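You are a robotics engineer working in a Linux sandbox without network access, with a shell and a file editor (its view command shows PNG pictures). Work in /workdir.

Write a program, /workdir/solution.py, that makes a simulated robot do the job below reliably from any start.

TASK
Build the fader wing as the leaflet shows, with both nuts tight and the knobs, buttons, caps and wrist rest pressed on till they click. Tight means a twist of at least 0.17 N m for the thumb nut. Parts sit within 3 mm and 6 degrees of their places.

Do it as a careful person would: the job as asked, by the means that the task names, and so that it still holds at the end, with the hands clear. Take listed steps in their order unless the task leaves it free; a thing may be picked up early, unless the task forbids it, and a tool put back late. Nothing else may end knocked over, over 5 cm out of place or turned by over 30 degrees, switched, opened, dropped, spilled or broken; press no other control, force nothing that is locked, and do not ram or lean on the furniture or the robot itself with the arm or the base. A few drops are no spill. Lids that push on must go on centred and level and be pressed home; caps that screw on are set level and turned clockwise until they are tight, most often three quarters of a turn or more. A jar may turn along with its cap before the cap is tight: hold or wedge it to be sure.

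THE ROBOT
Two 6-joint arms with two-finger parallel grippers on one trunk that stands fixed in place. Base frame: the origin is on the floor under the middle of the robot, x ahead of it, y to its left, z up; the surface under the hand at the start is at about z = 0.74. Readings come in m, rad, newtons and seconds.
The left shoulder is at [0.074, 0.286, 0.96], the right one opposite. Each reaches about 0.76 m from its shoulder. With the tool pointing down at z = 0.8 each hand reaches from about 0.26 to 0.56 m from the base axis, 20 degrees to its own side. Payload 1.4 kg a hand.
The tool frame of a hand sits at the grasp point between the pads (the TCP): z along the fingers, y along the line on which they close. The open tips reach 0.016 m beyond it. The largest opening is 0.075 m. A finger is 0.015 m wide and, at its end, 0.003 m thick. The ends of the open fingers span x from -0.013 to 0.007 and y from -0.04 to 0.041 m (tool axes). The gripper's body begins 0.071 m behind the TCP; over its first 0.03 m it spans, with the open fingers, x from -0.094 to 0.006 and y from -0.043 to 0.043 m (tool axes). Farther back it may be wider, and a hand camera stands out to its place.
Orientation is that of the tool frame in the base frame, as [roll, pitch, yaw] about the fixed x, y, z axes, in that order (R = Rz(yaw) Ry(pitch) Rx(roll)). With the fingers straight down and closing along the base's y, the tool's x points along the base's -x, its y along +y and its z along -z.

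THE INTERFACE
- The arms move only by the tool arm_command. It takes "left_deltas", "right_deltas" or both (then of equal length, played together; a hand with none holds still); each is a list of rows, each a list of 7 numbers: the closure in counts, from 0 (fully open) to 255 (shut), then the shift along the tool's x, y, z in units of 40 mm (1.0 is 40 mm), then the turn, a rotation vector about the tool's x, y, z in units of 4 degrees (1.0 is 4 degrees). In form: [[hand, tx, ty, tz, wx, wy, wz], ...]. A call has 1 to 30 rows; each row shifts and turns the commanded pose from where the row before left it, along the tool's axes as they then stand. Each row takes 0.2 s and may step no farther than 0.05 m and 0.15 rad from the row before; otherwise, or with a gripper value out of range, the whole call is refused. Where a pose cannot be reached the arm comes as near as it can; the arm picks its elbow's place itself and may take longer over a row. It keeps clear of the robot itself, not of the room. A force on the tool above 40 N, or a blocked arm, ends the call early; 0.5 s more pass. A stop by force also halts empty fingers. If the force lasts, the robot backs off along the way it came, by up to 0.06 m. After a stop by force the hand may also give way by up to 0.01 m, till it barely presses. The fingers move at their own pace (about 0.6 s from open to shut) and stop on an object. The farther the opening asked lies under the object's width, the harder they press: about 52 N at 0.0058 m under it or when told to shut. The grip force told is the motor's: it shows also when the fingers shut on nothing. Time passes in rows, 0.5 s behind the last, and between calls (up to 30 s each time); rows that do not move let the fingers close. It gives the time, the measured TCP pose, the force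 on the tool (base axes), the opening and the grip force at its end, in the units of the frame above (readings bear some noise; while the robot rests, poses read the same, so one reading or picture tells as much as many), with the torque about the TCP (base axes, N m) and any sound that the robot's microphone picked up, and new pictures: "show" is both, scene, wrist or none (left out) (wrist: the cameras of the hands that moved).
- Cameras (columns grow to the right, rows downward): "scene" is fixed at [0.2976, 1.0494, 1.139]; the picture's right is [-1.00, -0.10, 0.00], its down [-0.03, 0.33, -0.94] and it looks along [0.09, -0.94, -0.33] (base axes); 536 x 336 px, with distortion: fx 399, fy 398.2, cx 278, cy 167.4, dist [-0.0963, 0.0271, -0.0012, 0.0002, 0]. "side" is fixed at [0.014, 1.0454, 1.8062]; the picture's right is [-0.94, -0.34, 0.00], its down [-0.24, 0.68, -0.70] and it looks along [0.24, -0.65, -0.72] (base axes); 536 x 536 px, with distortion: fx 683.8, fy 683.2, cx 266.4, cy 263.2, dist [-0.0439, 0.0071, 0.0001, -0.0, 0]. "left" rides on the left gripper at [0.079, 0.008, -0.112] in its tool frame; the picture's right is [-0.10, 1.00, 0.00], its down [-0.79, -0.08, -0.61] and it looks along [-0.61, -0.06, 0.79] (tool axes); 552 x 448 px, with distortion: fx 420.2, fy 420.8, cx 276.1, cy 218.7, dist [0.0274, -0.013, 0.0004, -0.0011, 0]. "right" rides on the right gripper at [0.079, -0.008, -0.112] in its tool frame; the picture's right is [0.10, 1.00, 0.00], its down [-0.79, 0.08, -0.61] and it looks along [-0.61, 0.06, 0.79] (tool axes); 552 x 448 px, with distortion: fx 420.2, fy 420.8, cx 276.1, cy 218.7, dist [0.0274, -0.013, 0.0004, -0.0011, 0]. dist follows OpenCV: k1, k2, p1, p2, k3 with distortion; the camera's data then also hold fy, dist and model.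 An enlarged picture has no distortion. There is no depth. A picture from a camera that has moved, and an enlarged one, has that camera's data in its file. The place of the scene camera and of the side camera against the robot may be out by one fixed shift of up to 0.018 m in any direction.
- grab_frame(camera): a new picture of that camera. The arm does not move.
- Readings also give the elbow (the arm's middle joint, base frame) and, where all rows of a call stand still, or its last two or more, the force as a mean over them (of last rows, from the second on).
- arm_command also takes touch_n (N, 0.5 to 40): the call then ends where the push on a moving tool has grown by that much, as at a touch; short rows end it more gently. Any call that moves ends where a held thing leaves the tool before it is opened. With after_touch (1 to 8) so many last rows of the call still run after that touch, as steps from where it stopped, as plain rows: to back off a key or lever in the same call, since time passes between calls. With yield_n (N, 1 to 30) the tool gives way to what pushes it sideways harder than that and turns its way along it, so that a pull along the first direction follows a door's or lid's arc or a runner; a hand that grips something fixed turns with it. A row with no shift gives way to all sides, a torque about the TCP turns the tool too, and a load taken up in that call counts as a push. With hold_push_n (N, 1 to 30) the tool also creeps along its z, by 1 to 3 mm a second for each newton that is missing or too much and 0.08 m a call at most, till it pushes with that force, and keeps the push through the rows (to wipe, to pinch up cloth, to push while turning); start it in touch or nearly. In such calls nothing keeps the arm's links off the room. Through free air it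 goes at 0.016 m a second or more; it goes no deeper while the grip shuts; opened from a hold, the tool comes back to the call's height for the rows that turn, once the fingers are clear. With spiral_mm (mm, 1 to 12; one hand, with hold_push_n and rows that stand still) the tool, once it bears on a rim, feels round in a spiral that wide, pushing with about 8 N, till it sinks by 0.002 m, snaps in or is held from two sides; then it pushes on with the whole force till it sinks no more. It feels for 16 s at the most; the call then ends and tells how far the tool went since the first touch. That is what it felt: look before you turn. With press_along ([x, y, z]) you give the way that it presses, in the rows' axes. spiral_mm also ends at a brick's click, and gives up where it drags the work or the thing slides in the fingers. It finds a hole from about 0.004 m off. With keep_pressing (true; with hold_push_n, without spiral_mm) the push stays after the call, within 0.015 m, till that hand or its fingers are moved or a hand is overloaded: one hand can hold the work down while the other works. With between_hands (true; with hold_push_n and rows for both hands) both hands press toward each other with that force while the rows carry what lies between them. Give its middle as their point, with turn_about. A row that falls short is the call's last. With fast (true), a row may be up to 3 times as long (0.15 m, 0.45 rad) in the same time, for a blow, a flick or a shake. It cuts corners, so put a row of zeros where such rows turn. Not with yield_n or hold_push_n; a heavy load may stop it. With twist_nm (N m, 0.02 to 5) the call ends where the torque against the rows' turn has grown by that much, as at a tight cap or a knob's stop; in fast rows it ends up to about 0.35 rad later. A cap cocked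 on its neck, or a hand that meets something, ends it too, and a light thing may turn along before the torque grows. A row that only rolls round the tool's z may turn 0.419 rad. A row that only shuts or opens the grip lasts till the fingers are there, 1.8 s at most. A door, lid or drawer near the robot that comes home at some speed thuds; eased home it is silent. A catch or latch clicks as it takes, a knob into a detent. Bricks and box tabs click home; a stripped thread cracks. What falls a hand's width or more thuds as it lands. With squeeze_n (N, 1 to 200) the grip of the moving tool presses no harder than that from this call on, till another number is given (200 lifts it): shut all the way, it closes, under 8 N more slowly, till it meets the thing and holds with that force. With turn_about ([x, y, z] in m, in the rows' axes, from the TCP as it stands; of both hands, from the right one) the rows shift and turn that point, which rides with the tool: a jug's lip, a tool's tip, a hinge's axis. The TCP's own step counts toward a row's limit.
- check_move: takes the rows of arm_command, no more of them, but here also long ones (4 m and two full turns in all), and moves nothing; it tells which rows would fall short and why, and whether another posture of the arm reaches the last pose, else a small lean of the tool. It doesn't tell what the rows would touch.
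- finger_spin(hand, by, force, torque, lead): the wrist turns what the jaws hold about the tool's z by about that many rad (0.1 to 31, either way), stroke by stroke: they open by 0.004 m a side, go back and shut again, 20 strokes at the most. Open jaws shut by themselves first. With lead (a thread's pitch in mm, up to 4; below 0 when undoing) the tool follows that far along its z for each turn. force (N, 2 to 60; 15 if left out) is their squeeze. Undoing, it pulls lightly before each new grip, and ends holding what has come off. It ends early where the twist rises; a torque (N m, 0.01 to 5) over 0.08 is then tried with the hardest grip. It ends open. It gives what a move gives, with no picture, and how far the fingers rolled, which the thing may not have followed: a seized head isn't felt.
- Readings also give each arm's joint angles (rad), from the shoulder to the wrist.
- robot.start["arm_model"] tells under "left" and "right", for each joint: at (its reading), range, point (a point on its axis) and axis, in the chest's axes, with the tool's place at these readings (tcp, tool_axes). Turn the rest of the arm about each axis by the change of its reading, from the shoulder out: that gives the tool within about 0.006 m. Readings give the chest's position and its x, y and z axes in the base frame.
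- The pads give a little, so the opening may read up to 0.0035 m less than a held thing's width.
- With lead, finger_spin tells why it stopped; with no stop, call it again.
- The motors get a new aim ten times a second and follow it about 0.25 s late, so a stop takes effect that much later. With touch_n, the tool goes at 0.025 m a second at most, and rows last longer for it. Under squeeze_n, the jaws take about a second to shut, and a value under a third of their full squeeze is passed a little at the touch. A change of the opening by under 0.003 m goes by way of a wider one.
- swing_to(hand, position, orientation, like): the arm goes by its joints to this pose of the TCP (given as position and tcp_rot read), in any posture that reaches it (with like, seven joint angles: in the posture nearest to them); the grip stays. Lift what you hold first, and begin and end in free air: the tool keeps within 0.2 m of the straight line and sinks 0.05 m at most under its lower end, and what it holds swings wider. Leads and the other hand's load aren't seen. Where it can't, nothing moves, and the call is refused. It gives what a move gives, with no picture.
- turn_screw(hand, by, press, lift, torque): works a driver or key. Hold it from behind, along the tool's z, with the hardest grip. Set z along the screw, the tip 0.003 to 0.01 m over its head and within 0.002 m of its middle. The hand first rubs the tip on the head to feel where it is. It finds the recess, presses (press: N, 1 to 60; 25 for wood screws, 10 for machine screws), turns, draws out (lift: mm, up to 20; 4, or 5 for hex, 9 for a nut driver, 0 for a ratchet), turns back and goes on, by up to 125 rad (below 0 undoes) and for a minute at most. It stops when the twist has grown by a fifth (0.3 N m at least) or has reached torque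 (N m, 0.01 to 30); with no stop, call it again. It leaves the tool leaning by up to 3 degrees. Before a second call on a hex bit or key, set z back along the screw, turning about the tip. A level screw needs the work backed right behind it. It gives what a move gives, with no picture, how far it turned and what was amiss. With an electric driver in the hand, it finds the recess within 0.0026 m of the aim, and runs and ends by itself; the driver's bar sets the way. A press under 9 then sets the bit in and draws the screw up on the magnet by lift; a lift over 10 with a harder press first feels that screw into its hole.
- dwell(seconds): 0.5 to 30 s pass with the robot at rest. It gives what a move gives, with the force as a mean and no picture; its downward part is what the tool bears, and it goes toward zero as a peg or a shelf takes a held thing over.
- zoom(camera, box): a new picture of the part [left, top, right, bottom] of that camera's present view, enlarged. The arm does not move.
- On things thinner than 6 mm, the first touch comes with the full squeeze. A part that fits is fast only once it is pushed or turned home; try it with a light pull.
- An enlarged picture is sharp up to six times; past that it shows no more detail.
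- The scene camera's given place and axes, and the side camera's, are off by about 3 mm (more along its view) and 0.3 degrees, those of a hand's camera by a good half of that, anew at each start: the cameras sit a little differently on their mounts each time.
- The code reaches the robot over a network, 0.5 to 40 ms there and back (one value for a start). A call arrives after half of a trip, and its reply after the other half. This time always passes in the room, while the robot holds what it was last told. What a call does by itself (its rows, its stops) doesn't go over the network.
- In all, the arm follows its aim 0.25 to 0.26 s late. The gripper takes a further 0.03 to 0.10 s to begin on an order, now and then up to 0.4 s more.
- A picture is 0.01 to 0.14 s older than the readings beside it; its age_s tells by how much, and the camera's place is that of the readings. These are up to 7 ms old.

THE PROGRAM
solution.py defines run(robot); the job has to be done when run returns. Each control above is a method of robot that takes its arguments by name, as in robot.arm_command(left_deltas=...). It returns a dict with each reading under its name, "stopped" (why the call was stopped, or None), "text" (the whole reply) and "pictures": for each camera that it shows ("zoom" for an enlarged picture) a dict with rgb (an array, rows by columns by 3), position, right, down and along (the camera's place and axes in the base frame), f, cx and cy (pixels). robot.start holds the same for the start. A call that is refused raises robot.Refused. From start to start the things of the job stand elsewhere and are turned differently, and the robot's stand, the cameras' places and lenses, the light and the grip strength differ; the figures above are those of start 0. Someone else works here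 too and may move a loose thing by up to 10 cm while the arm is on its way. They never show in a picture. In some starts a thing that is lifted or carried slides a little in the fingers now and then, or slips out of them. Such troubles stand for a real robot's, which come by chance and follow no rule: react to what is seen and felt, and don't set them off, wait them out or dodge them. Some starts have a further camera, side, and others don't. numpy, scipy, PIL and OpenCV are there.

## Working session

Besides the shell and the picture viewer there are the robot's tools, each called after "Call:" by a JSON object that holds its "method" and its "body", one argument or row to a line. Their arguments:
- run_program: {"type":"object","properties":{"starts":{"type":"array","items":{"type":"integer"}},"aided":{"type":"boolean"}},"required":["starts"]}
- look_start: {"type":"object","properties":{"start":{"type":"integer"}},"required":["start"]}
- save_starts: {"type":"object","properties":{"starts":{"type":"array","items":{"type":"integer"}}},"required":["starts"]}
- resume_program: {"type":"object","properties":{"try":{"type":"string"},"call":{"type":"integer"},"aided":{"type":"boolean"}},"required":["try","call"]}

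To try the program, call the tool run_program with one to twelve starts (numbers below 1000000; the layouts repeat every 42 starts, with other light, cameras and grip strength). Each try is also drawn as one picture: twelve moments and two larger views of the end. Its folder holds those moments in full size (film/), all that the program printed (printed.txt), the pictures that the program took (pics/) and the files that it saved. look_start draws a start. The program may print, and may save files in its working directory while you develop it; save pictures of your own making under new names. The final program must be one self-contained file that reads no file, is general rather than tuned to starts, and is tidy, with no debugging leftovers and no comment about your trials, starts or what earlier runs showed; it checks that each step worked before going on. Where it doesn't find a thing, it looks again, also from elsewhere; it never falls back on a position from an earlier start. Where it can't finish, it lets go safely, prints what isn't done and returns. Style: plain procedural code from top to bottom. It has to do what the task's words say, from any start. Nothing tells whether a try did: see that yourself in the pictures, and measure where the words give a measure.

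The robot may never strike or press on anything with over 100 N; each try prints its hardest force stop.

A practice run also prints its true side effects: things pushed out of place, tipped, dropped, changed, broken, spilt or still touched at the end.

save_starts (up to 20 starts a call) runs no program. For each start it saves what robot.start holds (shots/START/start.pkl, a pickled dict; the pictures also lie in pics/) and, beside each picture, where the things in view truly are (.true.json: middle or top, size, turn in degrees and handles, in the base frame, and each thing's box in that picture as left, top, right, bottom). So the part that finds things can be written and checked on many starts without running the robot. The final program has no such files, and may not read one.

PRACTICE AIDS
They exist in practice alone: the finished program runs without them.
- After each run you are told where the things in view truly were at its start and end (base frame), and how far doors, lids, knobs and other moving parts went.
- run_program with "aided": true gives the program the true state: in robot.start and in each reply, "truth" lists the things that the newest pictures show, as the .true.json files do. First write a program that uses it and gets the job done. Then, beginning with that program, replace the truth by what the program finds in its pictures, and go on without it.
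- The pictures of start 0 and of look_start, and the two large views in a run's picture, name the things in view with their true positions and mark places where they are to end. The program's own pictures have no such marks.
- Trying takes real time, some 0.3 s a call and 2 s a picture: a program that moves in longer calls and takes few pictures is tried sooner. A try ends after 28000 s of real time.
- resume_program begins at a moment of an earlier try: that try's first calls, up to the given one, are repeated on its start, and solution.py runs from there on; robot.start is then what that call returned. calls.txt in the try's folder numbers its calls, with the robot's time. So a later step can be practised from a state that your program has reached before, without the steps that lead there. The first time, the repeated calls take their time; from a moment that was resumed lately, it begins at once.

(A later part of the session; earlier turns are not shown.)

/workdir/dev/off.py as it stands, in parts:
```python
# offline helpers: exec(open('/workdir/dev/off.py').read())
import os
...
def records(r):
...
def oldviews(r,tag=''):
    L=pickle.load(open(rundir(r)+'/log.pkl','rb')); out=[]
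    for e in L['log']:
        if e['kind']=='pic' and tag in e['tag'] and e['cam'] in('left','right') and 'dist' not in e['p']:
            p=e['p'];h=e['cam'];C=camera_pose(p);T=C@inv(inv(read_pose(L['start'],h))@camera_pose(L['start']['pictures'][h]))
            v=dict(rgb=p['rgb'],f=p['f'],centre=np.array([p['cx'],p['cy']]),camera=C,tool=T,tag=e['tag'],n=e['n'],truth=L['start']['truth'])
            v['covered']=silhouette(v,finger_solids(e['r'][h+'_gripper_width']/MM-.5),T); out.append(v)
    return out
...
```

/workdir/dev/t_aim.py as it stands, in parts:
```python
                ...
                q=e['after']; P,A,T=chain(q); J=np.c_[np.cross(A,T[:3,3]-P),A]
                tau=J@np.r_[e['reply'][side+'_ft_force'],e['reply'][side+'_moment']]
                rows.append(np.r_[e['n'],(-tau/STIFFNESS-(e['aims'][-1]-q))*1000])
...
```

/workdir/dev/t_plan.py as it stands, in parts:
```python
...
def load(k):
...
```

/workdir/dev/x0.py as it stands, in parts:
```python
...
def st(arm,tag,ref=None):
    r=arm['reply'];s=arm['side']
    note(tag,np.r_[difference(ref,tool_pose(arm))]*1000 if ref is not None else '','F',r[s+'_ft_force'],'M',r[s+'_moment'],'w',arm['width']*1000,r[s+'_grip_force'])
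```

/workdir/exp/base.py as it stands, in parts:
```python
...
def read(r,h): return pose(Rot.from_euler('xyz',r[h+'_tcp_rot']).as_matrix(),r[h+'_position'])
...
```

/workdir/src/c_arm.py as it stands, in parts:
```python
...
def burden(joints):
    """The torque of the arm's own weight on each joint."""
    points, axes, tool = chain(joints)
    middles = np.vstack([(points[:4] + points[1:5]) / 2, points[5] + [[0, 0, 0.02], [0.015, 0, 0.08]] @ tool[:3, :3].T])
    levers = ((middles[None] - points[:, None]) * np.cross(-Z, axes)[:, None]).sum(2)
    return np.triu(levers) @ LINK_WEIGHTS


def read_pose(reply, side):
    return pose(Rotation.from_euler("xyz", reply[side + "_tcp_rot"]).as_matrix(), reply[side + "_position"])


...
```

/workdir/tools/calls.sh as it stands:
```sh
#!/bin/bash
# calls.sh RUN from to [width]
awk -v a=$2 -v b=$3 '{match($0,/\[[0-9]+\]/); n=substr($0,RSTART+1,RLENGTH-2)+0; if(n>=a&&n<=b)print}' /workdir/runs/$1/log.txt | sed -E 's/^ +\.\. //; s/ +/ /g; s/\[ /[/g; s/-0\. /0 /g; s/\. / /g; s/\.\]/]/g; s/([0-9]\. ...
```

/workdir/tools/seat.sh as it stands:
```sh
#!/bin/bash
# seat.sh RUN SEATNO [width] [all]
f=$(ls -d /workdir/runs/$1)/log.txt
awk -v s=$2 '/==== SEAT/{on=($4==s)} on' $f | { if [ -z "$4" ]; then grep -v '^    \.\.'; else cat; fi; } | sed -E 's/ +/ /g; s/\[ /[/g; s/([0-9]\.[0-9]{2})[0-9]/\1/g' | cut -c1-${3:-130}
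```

View /workdir/view/a.png

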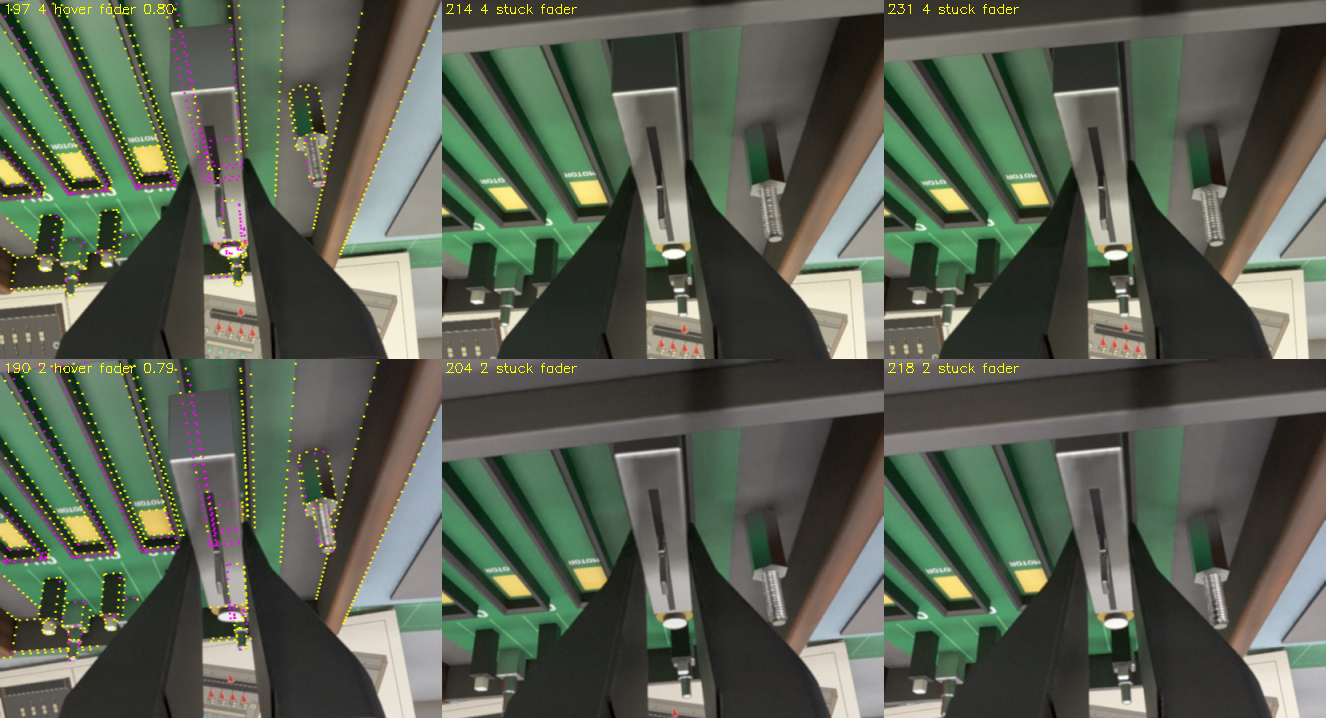

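```bash
cd /workdir && tools/seat.sh 020_start4 4 | grep -v chassis; tools/seat.sh 020_start6 4 | grep -v chassis | head -24; tools/seat.sh 020_start5 4 | head -14; tools/calls.sh 020_start5 1773 1779
```

```text
[398] ==== SEAT 4 plate t 700.70 cpu 54.46 wall 575.71 MB 179
[398] MOVE plate left seat_goals 0.20 [472.5 443.3 749. ] z [-0. 0. -1.]
[403] locate plate 1.00 [-0.6 1.7 0.5 0.3 0.1 3.3] sag -0.48 tilt 0
[415] grip 1.01 opening 38.00 width 19.70 20.00
[418] held 0.85 [-1.6 -0.6 -0.5 -4.4 -7.3 5.4] width 19.70
[431] dipped 0.84 [0.5 0.6 20. -14.9 -1.5 1.7]
[433] lowered [1.9 1.1 18.5 -13.5 -10.9 3.2] mouth 19.50 
[436] held 0.84 [-0.1 0. -0.1 -1.6 -19.2 -8.8] width 19.70
[446] dipped 0.61 [1.1 1.2 19.7 -16.9 5.2 1.7]
[448] lowered [0.8 2.1 0.9 -7.7 -3.6 5.4] mouth 19.50 
[453] inspect 0.93 [0.2 -0. 0.9 17.4 2.1 4.9]
[453] MOVE plate left seat_goals 0.15 [450.3 173.9 782.4] z [-0. 0. -1.]
[461] locate plate 0.96 [0.5 -0.2 -1.2 -17.7 -2.6 -2.1] sag -1.33 tilt 0
[465] grip 0.92 opening 38.00 width 19.70 20.00
[468] held 0.87 [1.4 -0.7 -1. 4.8 0.2 -3.6] width 19.70
[482] dipped 0.82 [-0.8 2.2 18.1 -14.6 2.2 0.3]
[484] lowered [-0.9 1.6 0.3 -5.5 1.8 2. ] mouth 19.50 
[489] inspect 0.88 [0. 0.3 1.2 7. 4.5 2.3]
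[671] ==== SEAT 4 plate t 1221.00 cpu 120.50 wall 1078.91 MB 182
[671] MOVE plate left seat_goals 0.64 [472.1 550.1 749. ] z [-0. 0.1 -1. ]
[676] locate plate 1.00 [-0.1 -0.8 -1. -0.2 0.6 -0.5] sag 1.12 tilt 0
[682] grip 1.14 opening 38.00 width 19.70 20.00
[685] held 0.94 [0.2 0.6 -0.2 1.6 0.6 -3.3] width 19.70
[699] dipped 0.75 [0.5 0. 19.5 12.9 15.4 2.4]
[701] lowered [2.7 -1.2 18.2 -3.1 -6.3 -0.9] mouth 19.50 
[704] held 0.94 [-0.1 0.3 -0.4 -18. -3.6 2.3] width 19.70
[710] dipped 1.23 [0.1 -0.8 18.6 6.5 15.3 -1.3]
[712] lowered [1.5 -1.7 18.7 -1.9 -2. -3.3] mouth 19.50 
[715] held 0.95 [0. 0. -0.1 -0.9 -2.5 -0.4] width 19.70
[718] dipped 0.75 [0.8 -0.9 19. 3.8 9.2 -3.6]
[720] lowered [2.4 -0.7 18.8 -1.5 -4.9 -2.5] mouth 19.50 
[723] held 0.95 [-0. 0. -0. 0. -0.9 0.6] width 19.70
[736] dipped 1.00 [0.8 0.1 19.5 8.8 4.6 -1.4]
[738] lowered [3.7 -0.9 19. -1.8 -10.7 0.6] mouth 19.50 
[741] held 0.95 [-0.1 -0. 0. 0.1 -1.7 0.1] width 19.70
[761] dipped 0.81 [0.2 -1. 18.6 4.5 10.1 -2. ]
[763] lowered [1.4 0.2 18.5 0.4 -1.1 0.1] mouth 19.50 
[766] held 0.97 [-0. 0. -0. -0.2 0.6 -0.1] width 19.70
[776] dipped 0.77 [0. -0.4 19. 8.1 7.4 2.6]
[778] lowered [1.8 -0.9 18.9 -0.6 -5.8 -1.2] mouth 19.50 
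[781] held 0.95 [-0. 0. -0. -0. -0.5 -0.6] width 19.70
[781] aside 0.45 [414.1 536. 749. ] tilt 0
[1728] ==== SEAT 4 plate t 2219.60 cpu 59.40 wall 2698.29 MB 179
[1728] MOVE plate left seat_goals 0.55 [468.7 544.4 749. ] z [0. 0.1 -1. ]
[1730] chassis 0.79 [-0.2 0.9 0.1 -0.9 3. 4.6]
[1733] locate plate 0.93 [-0.3 1.2 -1.1 -0.2 0.4 -1.1] sag 1.15 tilt 0
[1743] grip 4.48 opening 38.00 width 38.50 20.00
[1745] MOVE plate left seat_goals 1.57 [468.4 545.6 749.1] z [-0. -0.1 -1. ]
[1747] chassis 0.79 [-0. -2.6 -0.2 -2.3 2.1 -5.6]
[1751] locate plate 1.00 [4.2 2.8 -0.2 0.1 -0.2 -0.6] sag 0.17 tilt 0
[1764] grip 3.49 opening 38.00 width 20.40 20.00
[1767] held 0.97 [3.5 -0.4 0.4 16.1 3.6 -5.9] width 19.60
[1786] dipped 5.16 [3.3 -7.2 22.1 85.2 19.4 -1.6]
[1788] lowered [6.2 -7.9 17.5 -7.9 -18.6 -10.5] mouth 19.50 
[1791] held 0.95 [-0.2 0.7 -0.5 -47. -8.1 -0.5] width 19.60
[1817] dipped 7.42 [4.7 -9.3 21.8 83.5 46.8 -5.3]
[1773] nudge [0 0 0 4 -0.8 0 ] [-3.8 0.8 -2.3 3 -9.9 1.6] [1.7 2.3 1.7 3 2.6 1.8]
[1773] line_up [-0.8 -0.3 1 6.6] [-46.9 -3.1]
[1773] line_up [-0.8 -0.3 0.8 6.6] [-46.9 -3.1]
[1774] nudge [0 0 0 4.1 1.1 -6.8] [-2.2 1.1 -1.8 4.1 1.2 -6.7] [1.7 2.3 1.7 3 2 1.8]
[1774] line_up [-0.5 0.8 0.7 2.2] [-46 -5.3]
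[1775] nudge [0 0 0 2.3 -4.1 0 ] [0.6 -0.2 -0.1 0.1 -3.7 -1.2] [1.7 2.3 1.7 3.2 2.6 1.8]
[1775] line_up [-0.6 -0.1 0.6 0.6] [-49.7 -4.6]
[1776] nudge [0 0 0 2.2 0 0 ] [-6.9 -1.3 0.8 4.4 0.8 -0.6] [1.7 2.3 1.7 3 2.6 1.8]
[1776] line_up [1 2.6 0.2 6.9] [-49.3 -8.2]
[1777] nudge [0 0 0 -1.5 -13.5 -7.4] [-0.6 -0.5 -9 -1.2 -7.2 -0.6] [1.7 2.3 1.7 1.3 2.9 2.1]
[1777] line_up [-1.9 1.6 -1.8 6.9] [-55.9 2.6]
[1778] nudge [0 4.9 0 8.3 -7.9 -7.1] [-4.3 2.1 -0.5 4.4 -10.1 -8.8] [1.7 1.9 1.7 3.2 2.8 2 ]
[1778] line_up [-1.3 1.4 -1.1 3 ] [-66.4 -0.9]
[1779] nudge [0 0 0 5.4 -6.5 -3.1] [-0.7 0.4 -1.8 5.2 -2.4 -7.2] [1.7 2.3 1.7 3.2 3.1 1.7]
[1779] line_up [-0.7 1.2 -1.4 -3.3] [-69.1 -3 ]
```

```bash
cd /workdir && python dev/show.py 3 .8 020_6:685,702 020_4:453 020_6:228,235,241; tools/calls.sh 020_start6 222 250 | grep -vE "nudge|line_up|board " | head -20
```

```text
[222] chassis 0.84 [-0.3 -0.7 0 -0.2 -1.1 -1.2]
[222] inspect 0.91 [0.1 -0.3 -0.2 -9.7 -8.4 0.5]
[222] ==== SEAT 2 fader t 398.80 cpu 46.72 wall 326.56 MB 182
[222] MOVE fader left seat_goals 1.62 [520.1 -57.6 749 ] z [0.4 0 -0.9]
[226] locate fader 0.92 [3 -1.1 -0.5 -0.1 0.2 6 ] sag 0.55 tilt 0
[229] grip 1.14 opening 33.40 width 15.10 15.40
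[236] survey right [524.7 -56.2 749 ] 4004
[238] survey right [454.9 -136.4 749 ] 3453
[240] !! arm_command {'heard': 'thud'}
[242] survey left [584.5 34 749 ] 3170
[244] survey left [474.3 83.7 749 ] 2971
[246] survey left [514.4 43.8 749 ] 2870
[250] survey right [595.1 -206 749 ] 2810
```

View /workdir/view/a.png

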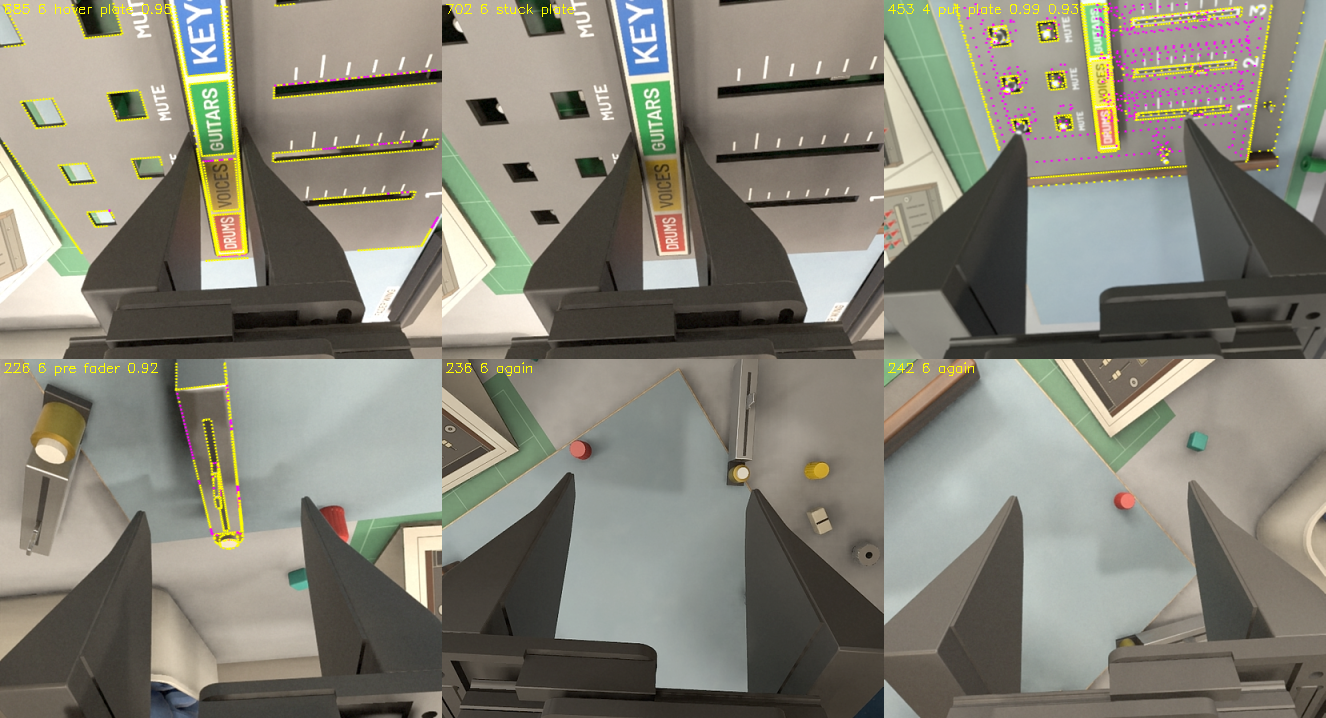

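```bash
cd /workdir && cat > dev/raw.py <<'EOF'
# raw.py RUN:side:a-b ...
exec(open('/workdir/dev/off.py').read())
for arg in sys.argv[1:]:
    run,side,rng=arg.split(':'); a,b=map(int,rng.split('-')); side={'l':'left','r':'right'}[side]; print(arg)
    R=records(run.replace('_','_start')); S={e['n']:e for e in R if e['kind']=='send' and e['side']==side}
    for e in R:
        if e['kind']=='call' and a<=e['n']<=b and side+'_position' in e['r']:
            r=e['r']; s=S.get(e['n'])
            print(e['n'],e['name'][:5],r['time_s'],np.array(r[side+'_position'])*1000,'F',np.array(r[side+'_ft_force']).round().astype(int),'w %.1f g %.0f'%(r[side+'_gripper_width']*1000,r[side+'_grip_force']),'' if s is None else ('rows %d lead'%len(s['aims']),((s['aims'][-1]-s['after'])*1000).round().astype(int).tolist()),'STOP' if r.get('stopped') else '',r.get('heard',''))
EOF
python dev/raw.py 020_6:l:228-233 020_0:r:319-325 020_0:l:1380-1385 020_4:l:1064-1069 020_4:l:1788-1792 020_11:l:379-383 020_4:r:1480-1483
```

```text
020_6:l:228-233
228 arm_c 412.8 [516.9 -60.7 778.5] F [-2  2  2] w 33.5 g 0 ('rows 8 lead', [6, -3, 60, -37, -11, -10])  
229 arm_c 413.9 [519.1 -62.9 786.3] F [-7  6  0] w 15.1 g 55 ('rows 3 lead', [0, -5, 31, -17, -2, -1])  
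230 arm_c 415.7 [518.1 -65.6 806.2] F [ 2 -2 -3] w 15.1 g 55 ('rows 6 lead', [-4, -63, 34, -9, -1, 1])  
231 arm_c 422.2 [491.1 181.3 856.5] F [ 4 -2 -1] w 0.8 g 55   
232 arm_c 425.6 [403.5 260.4 821.8] F [ 0 -1  1] w 0.8 g 55 ('rows 43 lead', [12, 6, 15, -17, 17, 14])  
233 arm_c 430.9 [229.8 512.4 960.9] F [ 1  0 -2] w 0.8 g 55 ('rows 24 lead', [13, -12, -28, 14, 15, 18])  
020_0:r:319-325
319 arm_c 611.9 [ 586.9 -190.6  812. ] F [-4  0  0] w 33.3 g 0 ('rows 3 lead', [2, -3, 52, -24, 1, 1])  
320 arm_c 614.5 [ 575.6 -199.5  767.5] F [0 1 1] w 33.3 g 0 ('rows 10 lead', [-6, 11, 42, -28, 11, -4])  
321 arm_c 615.5 [ 574.3 -198.3  757.9] F [7 2 4] w 32.9 g 0  STOP 
322 swing 616.2 [ 573.8 -198.1  757.5] F [-3  0  2] w 32.9 g 0   
323 arm_c 617.5 [ 575.7 -197.6  764.1] F [2 0 1] w 33.3 g 0 ('rows 3 lead', [-1, 15, -12, 7, -3, 0])  
324 arm_c 618.6 [ 574.8 -197.8  764.7] F [-1  0  0] w 33.3 g 0 ('rows 3 lead', [0, -5, 6, -9, 0, 2])  
325 arm_c 619.8 [ 575.  -198.1  764.8] F [-2  0  0] w 15.2 g 52 ('rows 3 lead', [1, -5, 2, -1, 1, -1])  
020_0:l:1380-1385
1380 arm_c 2011.6 [455.7 165.1 806.5] F [-2  0  1] w 15.2 g 52 ('rows 9 lead', [0, 16, 5, -12, -5, 1])  
1381 arm_c 2014.0 [455.6 165.5 803.8] F [-1  1  6] w 15.2 g 52 ('rows 9 lead', [0, 38, 14, -21, -11, 1])  
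1382 arm_c 2016.3 [455.4 166.  802.4] F [-1  0 12] w 15.2 g 52 ('rows 9 lead', [-1, 65, 29, -40, -18, 3])  snap
1383 arm_c 2017.1 [456.1 164.4 801.3] F [0 1 3] w 25.2 g 0  STOP 
1384 swing 2017.8 [456.  164.1 801.5] F [-1 -1  1] w 25.2 g 0   
1385 arm_c 2020.0 [455.2 165.9 839.9] F [ 0  0 -2] w 25.2 g 0 ('rows 8 lead', [5, -32, -15, 7, 1, 11])  
020_4:l:1064-1069
1064 arm_c 1940.5 [501.5 198.3 809.1] F [-3  1  2] w 15.3 g 54 ('rows 4 lead', [4, 27, -1, -14, 0, -12])  
1065 arm_c 1942.8 [500.6 199.4 807.2] F [2 1 3] w 15.3 g 54 ('rows 9 lead', [-1, 21, 3, 3, -9, 0])  
1066 arm_c 1945.2 [500.3 199.8 803.2] F [3 0 6] w 15.3 g 54 ('rows 9 lead', [0, 38, 19, 12, -43, -1])  
1067 arm_c 1947.5 [499.4 199.6 800.8] F [-1  1 12] w 15.3 g 54 ('rows 9 lead', [1, 66, 34, 20, -89, 1])  snap
1068 arm_c 1948.3 [499.3 201.4 800.3] F [-1  1  3] w 25.3 g 0  STOP 
1069 swing 1949.1 [499.6 201.2 800.8] F [-1  0  1] w 25.4 g 0   
020_4:l:1788-1792
1789 arm_c 3065.0 [ 250.7 -157.5  815.6] F [ 1 -2 -2] w 34.9 g 0 ('rows 3 lead', [-2, -1, 0, 1, -1, 0])  
1790 arm_c 3067.6 [ 254.  -157.3  781. ] F [ 0 -1  2] w 34.9 g 0 ('rows 10 lead', [7, 44, 24, -30, -12, 6])  
1791 arm_c 3068.7 [ 252.3 -153.   762.9] F [0 0 1] w 34.8 g 0  STOP 
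1792 swing 3069.4 [ 252.2 -153.   762.9] F [0 1 1] w 34.9 g 0   
020_11:l:379-383
379 arm_c 592.6 [514.7 -47.6 784.9] F [-4  2  2] w 33.2 g 0 ('rows 3 lead', [-2, 24, -7, 19, 5, -2])  
380 arm_c 594.1 [509.3 -45.2 767.7] F [ 7 -5  0] w 33.2 g 0 ('rows 3 lead', [0, -35, 0, 0, -10, 1])  
381 arm_c 595.2 [514.1 -47.7 783.5] F [-1  1  2] w 33.2 g 0 ('rows 3 lead', [0, 27, -5, 4, 6, 1])  
382 arm_c 596.3 [510.6 -44.3 765.5] F [-1  0  3] w 33.2 g 0  STOP 
383 swing 597.1 [510.6 -44.3 765.7] F [-1  2  1] w 33.2 g 0   
020_4:r:1480-1483
1480 arm_c 2495.3 [ 581.4 -207.9  804.6] F [-4 -2  0] w 35.1 g 0 ('rows 3 lead', [-2, -3, -2, 0, -2, 0])  
1481 arm_c 2497.7 [ 580.1 -211.8  770.1] F [1 0 2] w 35.1 g 0 ('rows 9 lead', [-9, 17, 29, -22, -11, -9])  
1482 arm_c 2498.6 [ 578.1 -211.8  764. ] F [-2 -1  3] w 35.1 g 0  STOP 
1483 swing 2499.4 [ 578.  -211.4  764.3] F [-2  0  2] w 35.1 g 0   
```

```bash
cd /workdir && cat > /tmp/a.py <<'EOF'
exec(open('/workdir/dev/off.py').read())
for k in (0,2,4,6,11):
  R=records('020_start%d'%k)
  for side in('left','right'):
    out=[]
    for e in R:
        if e['kind']=='call' and e['name']=='swing_to' and e['args']['hand']==side: out.append('|%d|'%e['n']) if not out or out[-1][0]!='|' else 0
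        elif e['kind']=='call' and e['r'].get('stopped'): out.append('S')
        if e['kind']=='send' and e['side']==side and len(e['aims'])==3 and np.ptp(e['aims'],axis=0).max()<1e-9 and e['tag'].startswith('pre') and abs(e['reply'][side+'_grip_force'])<2 and e['reply'][side+'_position'][2]>.795:
            d=(e['after']-e['before'])*1000; ja=e['reply'][side+'_joint angles']
            out.append('%d:%.2f(%d)%+d'%(e['n'],e['after'][2],1000*(ja[3]-e['after'][2]),d[2]))
    print(k,side,' '.join(out)[:700])
EOF
python /tmp/a.py
```

```text
0 left 160:1.28(0)-2 223:1.48(-1)+0 288:1.34(-2)-2 S 352:1.44(0)-13 368:1.74(-1)-8 570:1.57(-2)-12 586:1.29(0)-22 604:1.37(-2)+5 822:1.62(-1)+0 1042:1.24(-1)-27 1054:0.85(0)-38 1059:1.24(2)-28 1073:0.61(-6)-82 1078:1.25(-2)-22 1093:1.26(0)-24 1108:1.29(-1)-20 1121:1.30(1)-25 1137:1.40(-2)-22 1152:1.38(-1)-21 1166:1.40(0)-35 1181:2.21(0)-12 S |1194| 1198:1.01(-1)+1 1286:1.31(0)+0 S |1384| 1411:1.20(2)+0 1493:1.38(-1)+1 1531:1.17(-2)+0 S |1553| 1560:1.90(0)+0 1589:1.12(-1)+2 1616:1.05(-2)-1 1645:1.61(-1)+0 1738:2.28(0)+1
0 right 189:1.22(-3)+3 255:1.31(0)+0 319:0.50(0)-51 S |322| 1024:2.18(-2)+0 S S S 1688:1.55(-1)+8
2 left 181:1.25(1)+0 |293| 323:1.60(-2)+1 S 401:1.55(0)-1 611:1.55(0)-4 846:1.55(0)-3 1073:1.55(0)-2 1298:1.56(0)-3 1484:1.56(-2)+0 1653:1.56(1)-5 1804:1.55(2)-5 1970:1.56(0)-2 2119:1.27(0)-23 2137:1.60(1)-17 2156:1.43(0)-25 2174:1.51(-1)-16 2192:1.27(0)-14
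2 right 359:1.20(-2)-1 S |367| 376:1.34(0)+0 1463:2.52(0)+0
4 left 187:1.04(-2)+2 282:0.60(-2)+1 330:1.44(-4)+0 375:1.35(1)+0 404:1.24(0)+0 462:1.38(-1)+1 493:1.28(0)+1 S |512| 520:1.60(0)+0 S |563| 571:1.61(-1)+0 S |615| 623:1.60(-2)+2 S |664| 673:1.61(0)+0 S |717| 757:1.50(-3)+1 S |830| 838:1.17(2)-2 S |876| 884:1.18(-1)+0 |926| S |929| 937:1.22(-1)+0 S |976| 984:0.83(-2)+3 1044:0.53(-2)+9 S |1069| 1096:1.61(-1)+0 1239:1.56(-2)+1 1351:2.01(1)+0 S |1471| S 1513:1.83(0)-4 1532:1.83(0)+0 1551:1.82(0)+0 1570:1.82(0)-2 1603:2.31(0)-1 1716:2.38(-1)+1 1732:1.37(0)+0 1746:1.39(-2)+0 1751:1.34(0)-4 1770:1.25(1)-1 1789:1.29(-1)+0 S |1792|
4 right 308:1.26(-2)+2 357:1.71(1)+0 S S S S S 727:1.29(0)+0 S S S S S 1078:1.04(0)+0 1219:0.98(0)+1 S 1480:1.21(1)+1 S |1483| S
6 left 160:1.26(-1)+0 202:1.28(0)+2 227:0.43(7)-29 512:1.64(0)+0 636:1.62(-1)-1 647:1.33(-1)+0 660:1.95(0)+0 677:0.87(-2)-1 804:1.26(-4)+3 877:1.16(-2)+2 S |899| 907:1.55(0)+0 S |947| 955:1.55(-1)-1 S |997| 1006:1.55(-1)+1 S |1045| 1053:1.54(-1)+2 S |1092| 1134:1.60(0)+0 S |1205| 1213:1.48(-1)+0 S |1250| 1258:1.51(-1)+1 S |1297| 1305:1.49(0)+2 S |1347| 1355:1.34(1)+0 1486:1.64(-1)+0 1715:1.64(-1)+0 1877:1.65(-4)+1
6 right 479:1.23(0)-2 S S S S S 1102:1.92(0)-1 S S S S
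11 left 178:1.11(-1)+2 348:1.44(0)+0 377:0.68(-6)+12 S |383| 477:1.41(0)-2 605:1.44(0)-1 635:1.18(0)+0 926:1.50(-1)+4 S 1089:1.52(0)+3 1115:1.10(-1)-3 1160:0.74(1)-8 |1180| 1237:1.81(0)+0 1304:1.97(0)-1 S |1331| 1370:1.97(0)+0 1389:1.95(0)+0 S 1477:1.69(-1)+0 1502:1.06(0)+1 1532:1.78(1)+0 1550:1.74(0)+0 1563:1.77(0)+0 1576:1.74(0)+0 1591:1.77(-1)+0 1605:1.50(0)-2 1655:1.81(2)-3 1668:1.79(-1)+0 1682:1.76(0)+1 1695:1.29(-1)+0 S |1700| 1759:1.11(0)+1 1778:1.67(1)-1 1808:2.03(0)+0 1912:1.80(0)+0 2017:1.80(1)+0
11 right S 441:1.31(0)-1 557:1.03(0)+1 576:1.44(0)+0 671:2.15(0)+0 690:2.13(1)+0 707:2.14(0)-1 726:2.14(1)-2 743:2.16(0)-2 760:2.16(1)-2 777:2.11(0)-1 795:2.23(0)+0 812:2.30(0)+0 831:1.99(-1)+0 886:1.21(1)+0 956:1.87(0)-1 1008:2.34(0)+1 1039:2.24(0)+0 S |1042| S S |1428| 1516:1.34(2)-1 1625:1.22(0)+2 S |1731|
```

```bash
cd /workdir && cat > dev/t_sends.py <<'EOF'
exec(open('/workdir/dev/off.py').read())
def sends(prefix):
    out=[]
    for d in sorted(glob.glob('/workdir/runs/%s*'%prefix)):
        ok={'left':True,'right':True}; prev={}
        for e in records(d):
            if e['kind']=='call':
                if e['r'].get('stopped'): ok={'left':False,'right':False}
                if e['name']=='swing_to': ok[e['args']['hand']]=True; prev.pop(e['args']['hand'],0)
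            if e['kind']=='send':
                if ok[e['side']] and e['side'] in prev: out.append({**e,'run':d.split('/')[-1],'aim0':prev[e['side']]})
                prev[e['side']]=e['aims'][-1]
    return out
if __name__=='__main__':
    S=sends(sys.argv[1]); pickle.dump(S,open('/tmp/sends.pkl','wb')); print(len(S))
    D=[e for e in S if len(e['aims'])>=5 and np.ptp(e['aims'][-3:],axis=0).max()<1e-9 and 'plate' not in e['tag'] and e['after'][2]>.8 and abs(e['aims'][-1]-e['after'])[3]<.035]
    for j in range(6):
        rows=[]
        for e in D:
            a=e['aims'][:,j]; d=np.diff(np.r_[e['aim0'][j],a]); d=d[abs(d)>1e-6]
            if not len(d): continue
            s=np.sign(d[-1]); k=len(d)
            while k and np.sign(d[k-1])==s: k-=1
            rows.append([s,abs(d[k:].sum())*1000,abs(d[-1])*1000,(a[-1]-e['after'][j])*1000,burden(e['after'])[j],len(a)])
        rows=np.array(rows)
        for s in(1,-1):
            o='J%d %+d'%(j+1,s)
            for lo,hi in((0,5),(5,15),(15,40),(40,1000)):
                r=rows[(rows[:,0]==s)&(rows[:,2]>lo)&(rows[:,2]<=hi)&(rows[:,1]>35)]
                if len(r)>8:
                    A=np.c_[np.ones(len(r)),r[:,4]-np.median(rows[:,4])]; c=np.linalg.lstsq(A,r[:,3],rcond=1e-3)[0]
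                    o+=' | v<%d n%d %.1f%+.1fg sd %.1f'%(hi,len(r),*c,1.5*np.median(abs(A@c-r[:,3])))
            print(o,' g0 %.1f'%np.median(rows[:,4]))
EOF
python dev/t_sends.py 020
```

```text
6032
J1 +1 | v<5 n55 5.1+0.0g sd 3.4 | v<15 n92 6.3+0.0g sd 1.8 | v<40 n139 5.6+0.0g sd 3.2 | v<1000 n138 5.1+0.0g sd 4.6  g0 0.0
J1 -1 | v<5 n41 -2.5+0.0g sd 4.3 | v<15 n54 -4.9+0.0g sd 1.9 | v<40 n138 -4.2+0.0g sd 2.9 | v<1000 n102 -2.4+0.0g sd 4.0  g0 0.0
J2 +1 | v<5 n33 18.2+0.9g sd 4.6 | v<15 n421 19.8+1.6g sd 4.7 | v<40 n315 18.8+1.5g sd 4.5 | v<1000 n37 18.0+0.7g sd 4.0  g0 9.1
J2 -1 | v<5 n52 -22.0-1.3g sd 6.4 | v<15 n277 -25.2-2.2g sd 5.4 | v<40 n251 -26.0-2.3g sd 4.5  g0 9.1
J3 +1 | v<5 n87 10.9+1.1g sd 6.9 | v<15 n303 9.5+1.9g sd 7.2 | v<40 n379 11.0+2.0g sd 6.1 | v<1000 n94 10.9+0.7g sd 6.7  g0 4.6
J3 -1 | v<5 n34 -13.9-4.2g sd 6.2 | v<15 n276 -19.5-0.5g sd 6.2 | v<40 n138 -23.1+5.4g sd 8.9 | v<1000 n43 -19.1-2.6g sd 9.2  g0 4.6
J4 +1 | v<5 n20 9.1-1.5g sd 4.6 | v<15 n103 10.7-0.7g sd 5.1 | v<40 n367 13.4+3.4g sd 6.1 | v<1000 n37 13.3+8.1g sd 6.5  g0 0.0
J4 -1 | v<5 n53 -9.9-1.9g sd 3.3 | v<15 n259 -10.6-5.0g sd 7.6 | v<40 n350 -9.9-10.2g sd 7.2 | v<1000 n218 -10.6-7.0g sd 5.8  g0 0.0
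J5 +1 | v<5 n62 11.1-3.6g sd 4.5 | v<15 n112 13.8-6.1g sd 3.9 | v<40 n145 14.2-8.3g sd 3.9 | v<1000 n34 11.6-15.0g sd 2.4  g0 -0.0
J5 -1 | v<5 n50 -9.8+0.2g sd 4.3 | v<15 n100 -11.8-1.6g sd 3.2 | v<40 n172 -11.5-9.7g sd 3.2 | v<1000 n18 -10.3-17.8g sd 1.8  g0 -0.0
J6 +1 | v<5 n40 8.1+114.4g sd 3.9 | v<15 n49 11.6+13.8g sd 4.9 | v<40 n85 10.8-3.7g sd 3.9 | v<1000 n222 11.0-11.8g sd 3.9  g0 0.0
J6 -1 | v<5 n35 -9.5+16.7g sd 2.0 | v<15 n33 -8.2-47.8g sd 3.5 | v<40 n79 -9.3-54.0g sd 3.6 | v<1000 n212 -9.6-47.3g sd 4.1  g0 0.0
```

```bash
cd /workdir && cat > /tmp/a.py <<'EOF'
exec(open('/workdir/dev/off.py').read())
S=pickle.load(open('/tmp/sends.pkl','rb'))
D=[e for e in S if len(e['aims'])>=5 and np.ptp(e['aims'][-3:],axis=0).max()<1e-9 and 'plate' not in e['tag'] and e['after'][2]>.8 and e['reply'][e['side']+'_position'][2]>.8 and abs(e['aims'][-1]-e['after'])[3]<.04]
for run in sorted({e['run'] for e in D}):
  for side in('left','right'):
   E=[e for e in D if e['run']==run and e['side']==side]
   for part in ([E[:36],E[36:36+(len(E)-36)//2],E[36+(len(E)-36)//2:]] if side=='left' else [E[:28]]):
    o='%s %s %4d'%(run[9:],side[0],part[0]['n'])
    for j in range(6):
        rows=[]
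        for e in part:
            d=e['aims'][-3,j]-e['aims'][-5,j]; g=burden(e['after'])[j]
            if abs(d)>.012: rows.append([np.sign(d),(e['aims'][-1,j]-e['after'][j])*1000-np.sign(d)*1.15*abs(g)+(j==1)*.3*g])
        r=np.array(rows); p,m=(np.median(r[r[:,0]==s,1]) for s in(1,-1))
        o+=' | %+3.0f %2.0f (%.0f)'%((p+m)/2,(p-m)/2,1.5*np.median(abs(r[:,1]-np.where(r[:,0]>0,p,m))))
    print(o)
EOF
python /tmp/a.py 2>/dev/null
```

```text
0 l    4 |  +1  4 (1) |  +2 10 (4) |  -2 10 (5) |  -1 12 (4) |  +1 14 (5) |  +2 11 (2)
0 l  147 |  +4  4 (2) |  -1 10 (4) |  -2 10 (6) |  -1 12 (5) |  +1 14 (2) |  +2  9 (4)
0 l 1491 | +nan nan (2) |  -2 12 (3) |  -3 10 (4) |  +3 14 (6) | +nan nan (0) |  -2  9 (3)
0 r   27 |  -1  5 (2) |  -0 11 (3) |  -2 10 (3) |  -0  9 (2) |  -0 14 (5) |  +2  9 (3)
11 l    4 |  +3  5 (2) |  -2 11 (5) |  -2 10 (4) |  +0 11 (5) |  +2 15 (6) |  +3 10 (1)
11 l  225 |  -0  6 (3) |  -2 11 (4) |  -4  9 (5) |  +2  9 (5) |  -0 10 (1) |  +0 10 (2)
11 l 1932 |  +0  3 (2) |  +2  9 (3) | -10 10 (6) |  +6  9 (4) |  +2 13 (4) |  -4 11 (4)
11 r   32 |  -1  4 (2) |  -3 10 (6) |  +4  5 (8) |  -7 11 (8) |  -0 15 (5) |  -2 10 (4)
2 l    4 |  +0  7 (1) |  -1 12 (3) |  -1 10 (4) |  -0 10 (4) |  -0 13 (3) |  +0 13 (3)
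```

```bash
cd /workdir && tools/seat.sh 020_start4 5 110 | grep -vE "chassis|spin time" | head -22; cat > /tmp/a.py <<'EOF'
exec(open('/workdir/dev/off.py').read())
for k in(4,6):
  R=records('020_start%d'%k); C=[e for e in R if e['kind']=='call']; n=0
  for a,b in zip(C,C[1:]):
    if b['name']=='finger_spin' and (n:=n+1) in(1,2,6,8,9):
        print(b['n'],round(b['r']['time_s']-a['r']['time_s']),a['r']['left_joint angles'],a['r']['left_position'],'->',b['r']['left_joint angles'][-1],b['r']['left_position'],b['r']['left_gripper_width'],b['r']['left_moment'])
print(b['r']['text'][-20:],[e['r']['text'][-260:] for e in C if e['name']=='finger_spin'][0])
EOF
python /tmp/a.py; python dev/show.py 3 .8 020_4:501,516,519 020_6:903,951,1096
```

```text
[489] ==== SEAT 5 nut t 828.90 cpu 59.07 wall 682.04 MB 179
[489] MOVE nut left seat_goals 0.07 [260.4 -88. 740.1] z [0. 0. -1.]
[492] locate nut 0.92 [-0.4 0.3 -0.5 -0.1 0.1 -2415.4] sag 0.51 tilt 0
[496] grip 1.20 opening 40.10 width 20.50 22.00
[500] held 0.77 [-0.1 -0.6 0. -2.5 7.2 5.9] width 20.50
[500] stem 0.57 [0. -0.2 0. ]
[507] dipped 0.45 [-0.7 0.2 6.4 -16.5 1.8 12. ]
[509] lowered [0.6 0.1 -1.7 -5.9 -9.4 -0.3] mouth 9.00 
[511] !! finger_spin {'stopped': 'the arm has no room for the strokes', 'fingers rolled': 1.79, 'strokes': 5}
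 [415. 264.3 802.9]]
[516] inspect 0.80 [-0.1 -0.1 6.1 8.9 -5.9 0.5]
[516] MOVE nut left seat_goals 0.01 [416. 264.1 790.1] z [0. 0. -1.]
[519] locate nut 0.55 [3.5 0.8 -5.9 -10.9 -9.6 2614.7] sag -0.19 tilt 0
[527] grip 0.32 opening 40.10 width 20.80 22.00
[531] held 0.73 [2.6 -0.5 -5.8 -18.2 0.6 -6.4] width 20.60
[531] stem 0.00 [0. 0. 0.]
[558] dipped 14.45 [-0.1 1.1 -1.6 9.2 -0.2 3.9]
[560] lowered [0.1 1. -1.4 7.9 -2.1 3.9] mouth 9.00 
[562] !! finger_spin {'stopped': 'the arm has no room for the strokes', 'fingers rolled': 2.05, 'strokes': 5}
 [416.6 267.1 801.4]]
[567] inspect 0.79 [-0.5 0.2 5.8 0.4 -21.1 0.4]
[567] MOVE nut left seat_goals 0.00 [416.6 263.9 789.8] z [0. 0. -1.]
511 30 [0.082, 0.637, 0.0, 1.66, 0.808, 1.581, 0.031] [0.4236, 0.2705, 0.8123] -> -2.026 [0.4231, 0.2652, 0.8038] 0.0209 [0.02, -0.02, 0.08]
562 36 [0.082, 0.674, 0.0, 1.627, 0.824, 1.58, 0.021] [0.4261, 0.27, 0.8069] -> -1.724 [0.4249, 0.2682, 0.8022] 0.0208 [-0.05, -0.11, 0.09]
829 32 [0.541, 0.852, 0.0, 1.271, 0.997, 1.583, -0.035] [0.4221, 0.0863, 0.8156] -> -1.798 [0.426, 0.0844, 0.8035] 0.0209 [-0.03, -0.12, 0.07]
925 74 [0.546, 0.887, 0.0, 1.232, 1.009, 1.592, -0.047] [0.4258, 0.0841, 0.8094] -> -2.047 [0.4264, 0.0794, 0.8098] 0.075 [0.06, 0.0, 0.05]
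928 36 [0.651, 0.653, 0.0, 1.663, 0.822, 1.627, -2.044] [0.4249, 0.0823, 0.8102] -> -2.047 [0.4305, 0.0854, 0.8043] 0.0208 [0.09, 0.09, 0.0]
898 32 [-0.197, 0.656, 0.0, 1.613, 0.845, 1.573, 0.037] [0.4231, 0.371, 0.8159] -> -1.724 [0.422, 0.3712, 0.8034] 0.0211 [-0.05, 0.0, 0.09]
946 31 [-0.202, 0.682, 0.0, 1.606, 0.834, 1.567, 0.038] [0.4239, 0.372, 0.8078] -> -1.998 [0.4215, 0.3705, 0.8001] 0.0213 [-0.06, 0.07, 0.08]
1204 31 [0.297, 0.695, 0.0, 1.555, 0.867, 1.566, 0.0] [0.4225, 0.1883, 0.8147] -> -1.742 [0.423, 0.1891, 0.8028] 0.0211 [-0.07, -0.03, 0.05]
1296 31 [0.307, 0.74, 0.0, 1.515, 0.887, 1.585, 0.014] [0.4245, 0.1866, 0.8065] -> -1.705 [0.4221, 0.1871, 0.8005] 0.0211 [-0.13, -0.13, 0.07]
1346 31 [0.293, 0.73, 0.0, 1.529, 0.881, 1.559, -0.002] [0.4235, 0.188, 0.8075] -> -1.744 [0.4227, 0.1891, 0.8005] 0.0211 [-0.09, -0.09, 0.11]
0], [0.0, 0.0, 1.0]] 3, -0.044, 0.0, 1.93, 1.052, 1.522, 0.098]
right_elbow: [0.068, -0.303, 1.2238]
chest position: [0.0001, 0.0002, 0.96]
chest axes: [[1.0, 0.0, 0.0], [0.0, 1.0, 0.0], [0.0, 0.0, 1.0]]
fingers rolled: 2.077
strokes: 5
stopped: the arm has no room for the strokes
```

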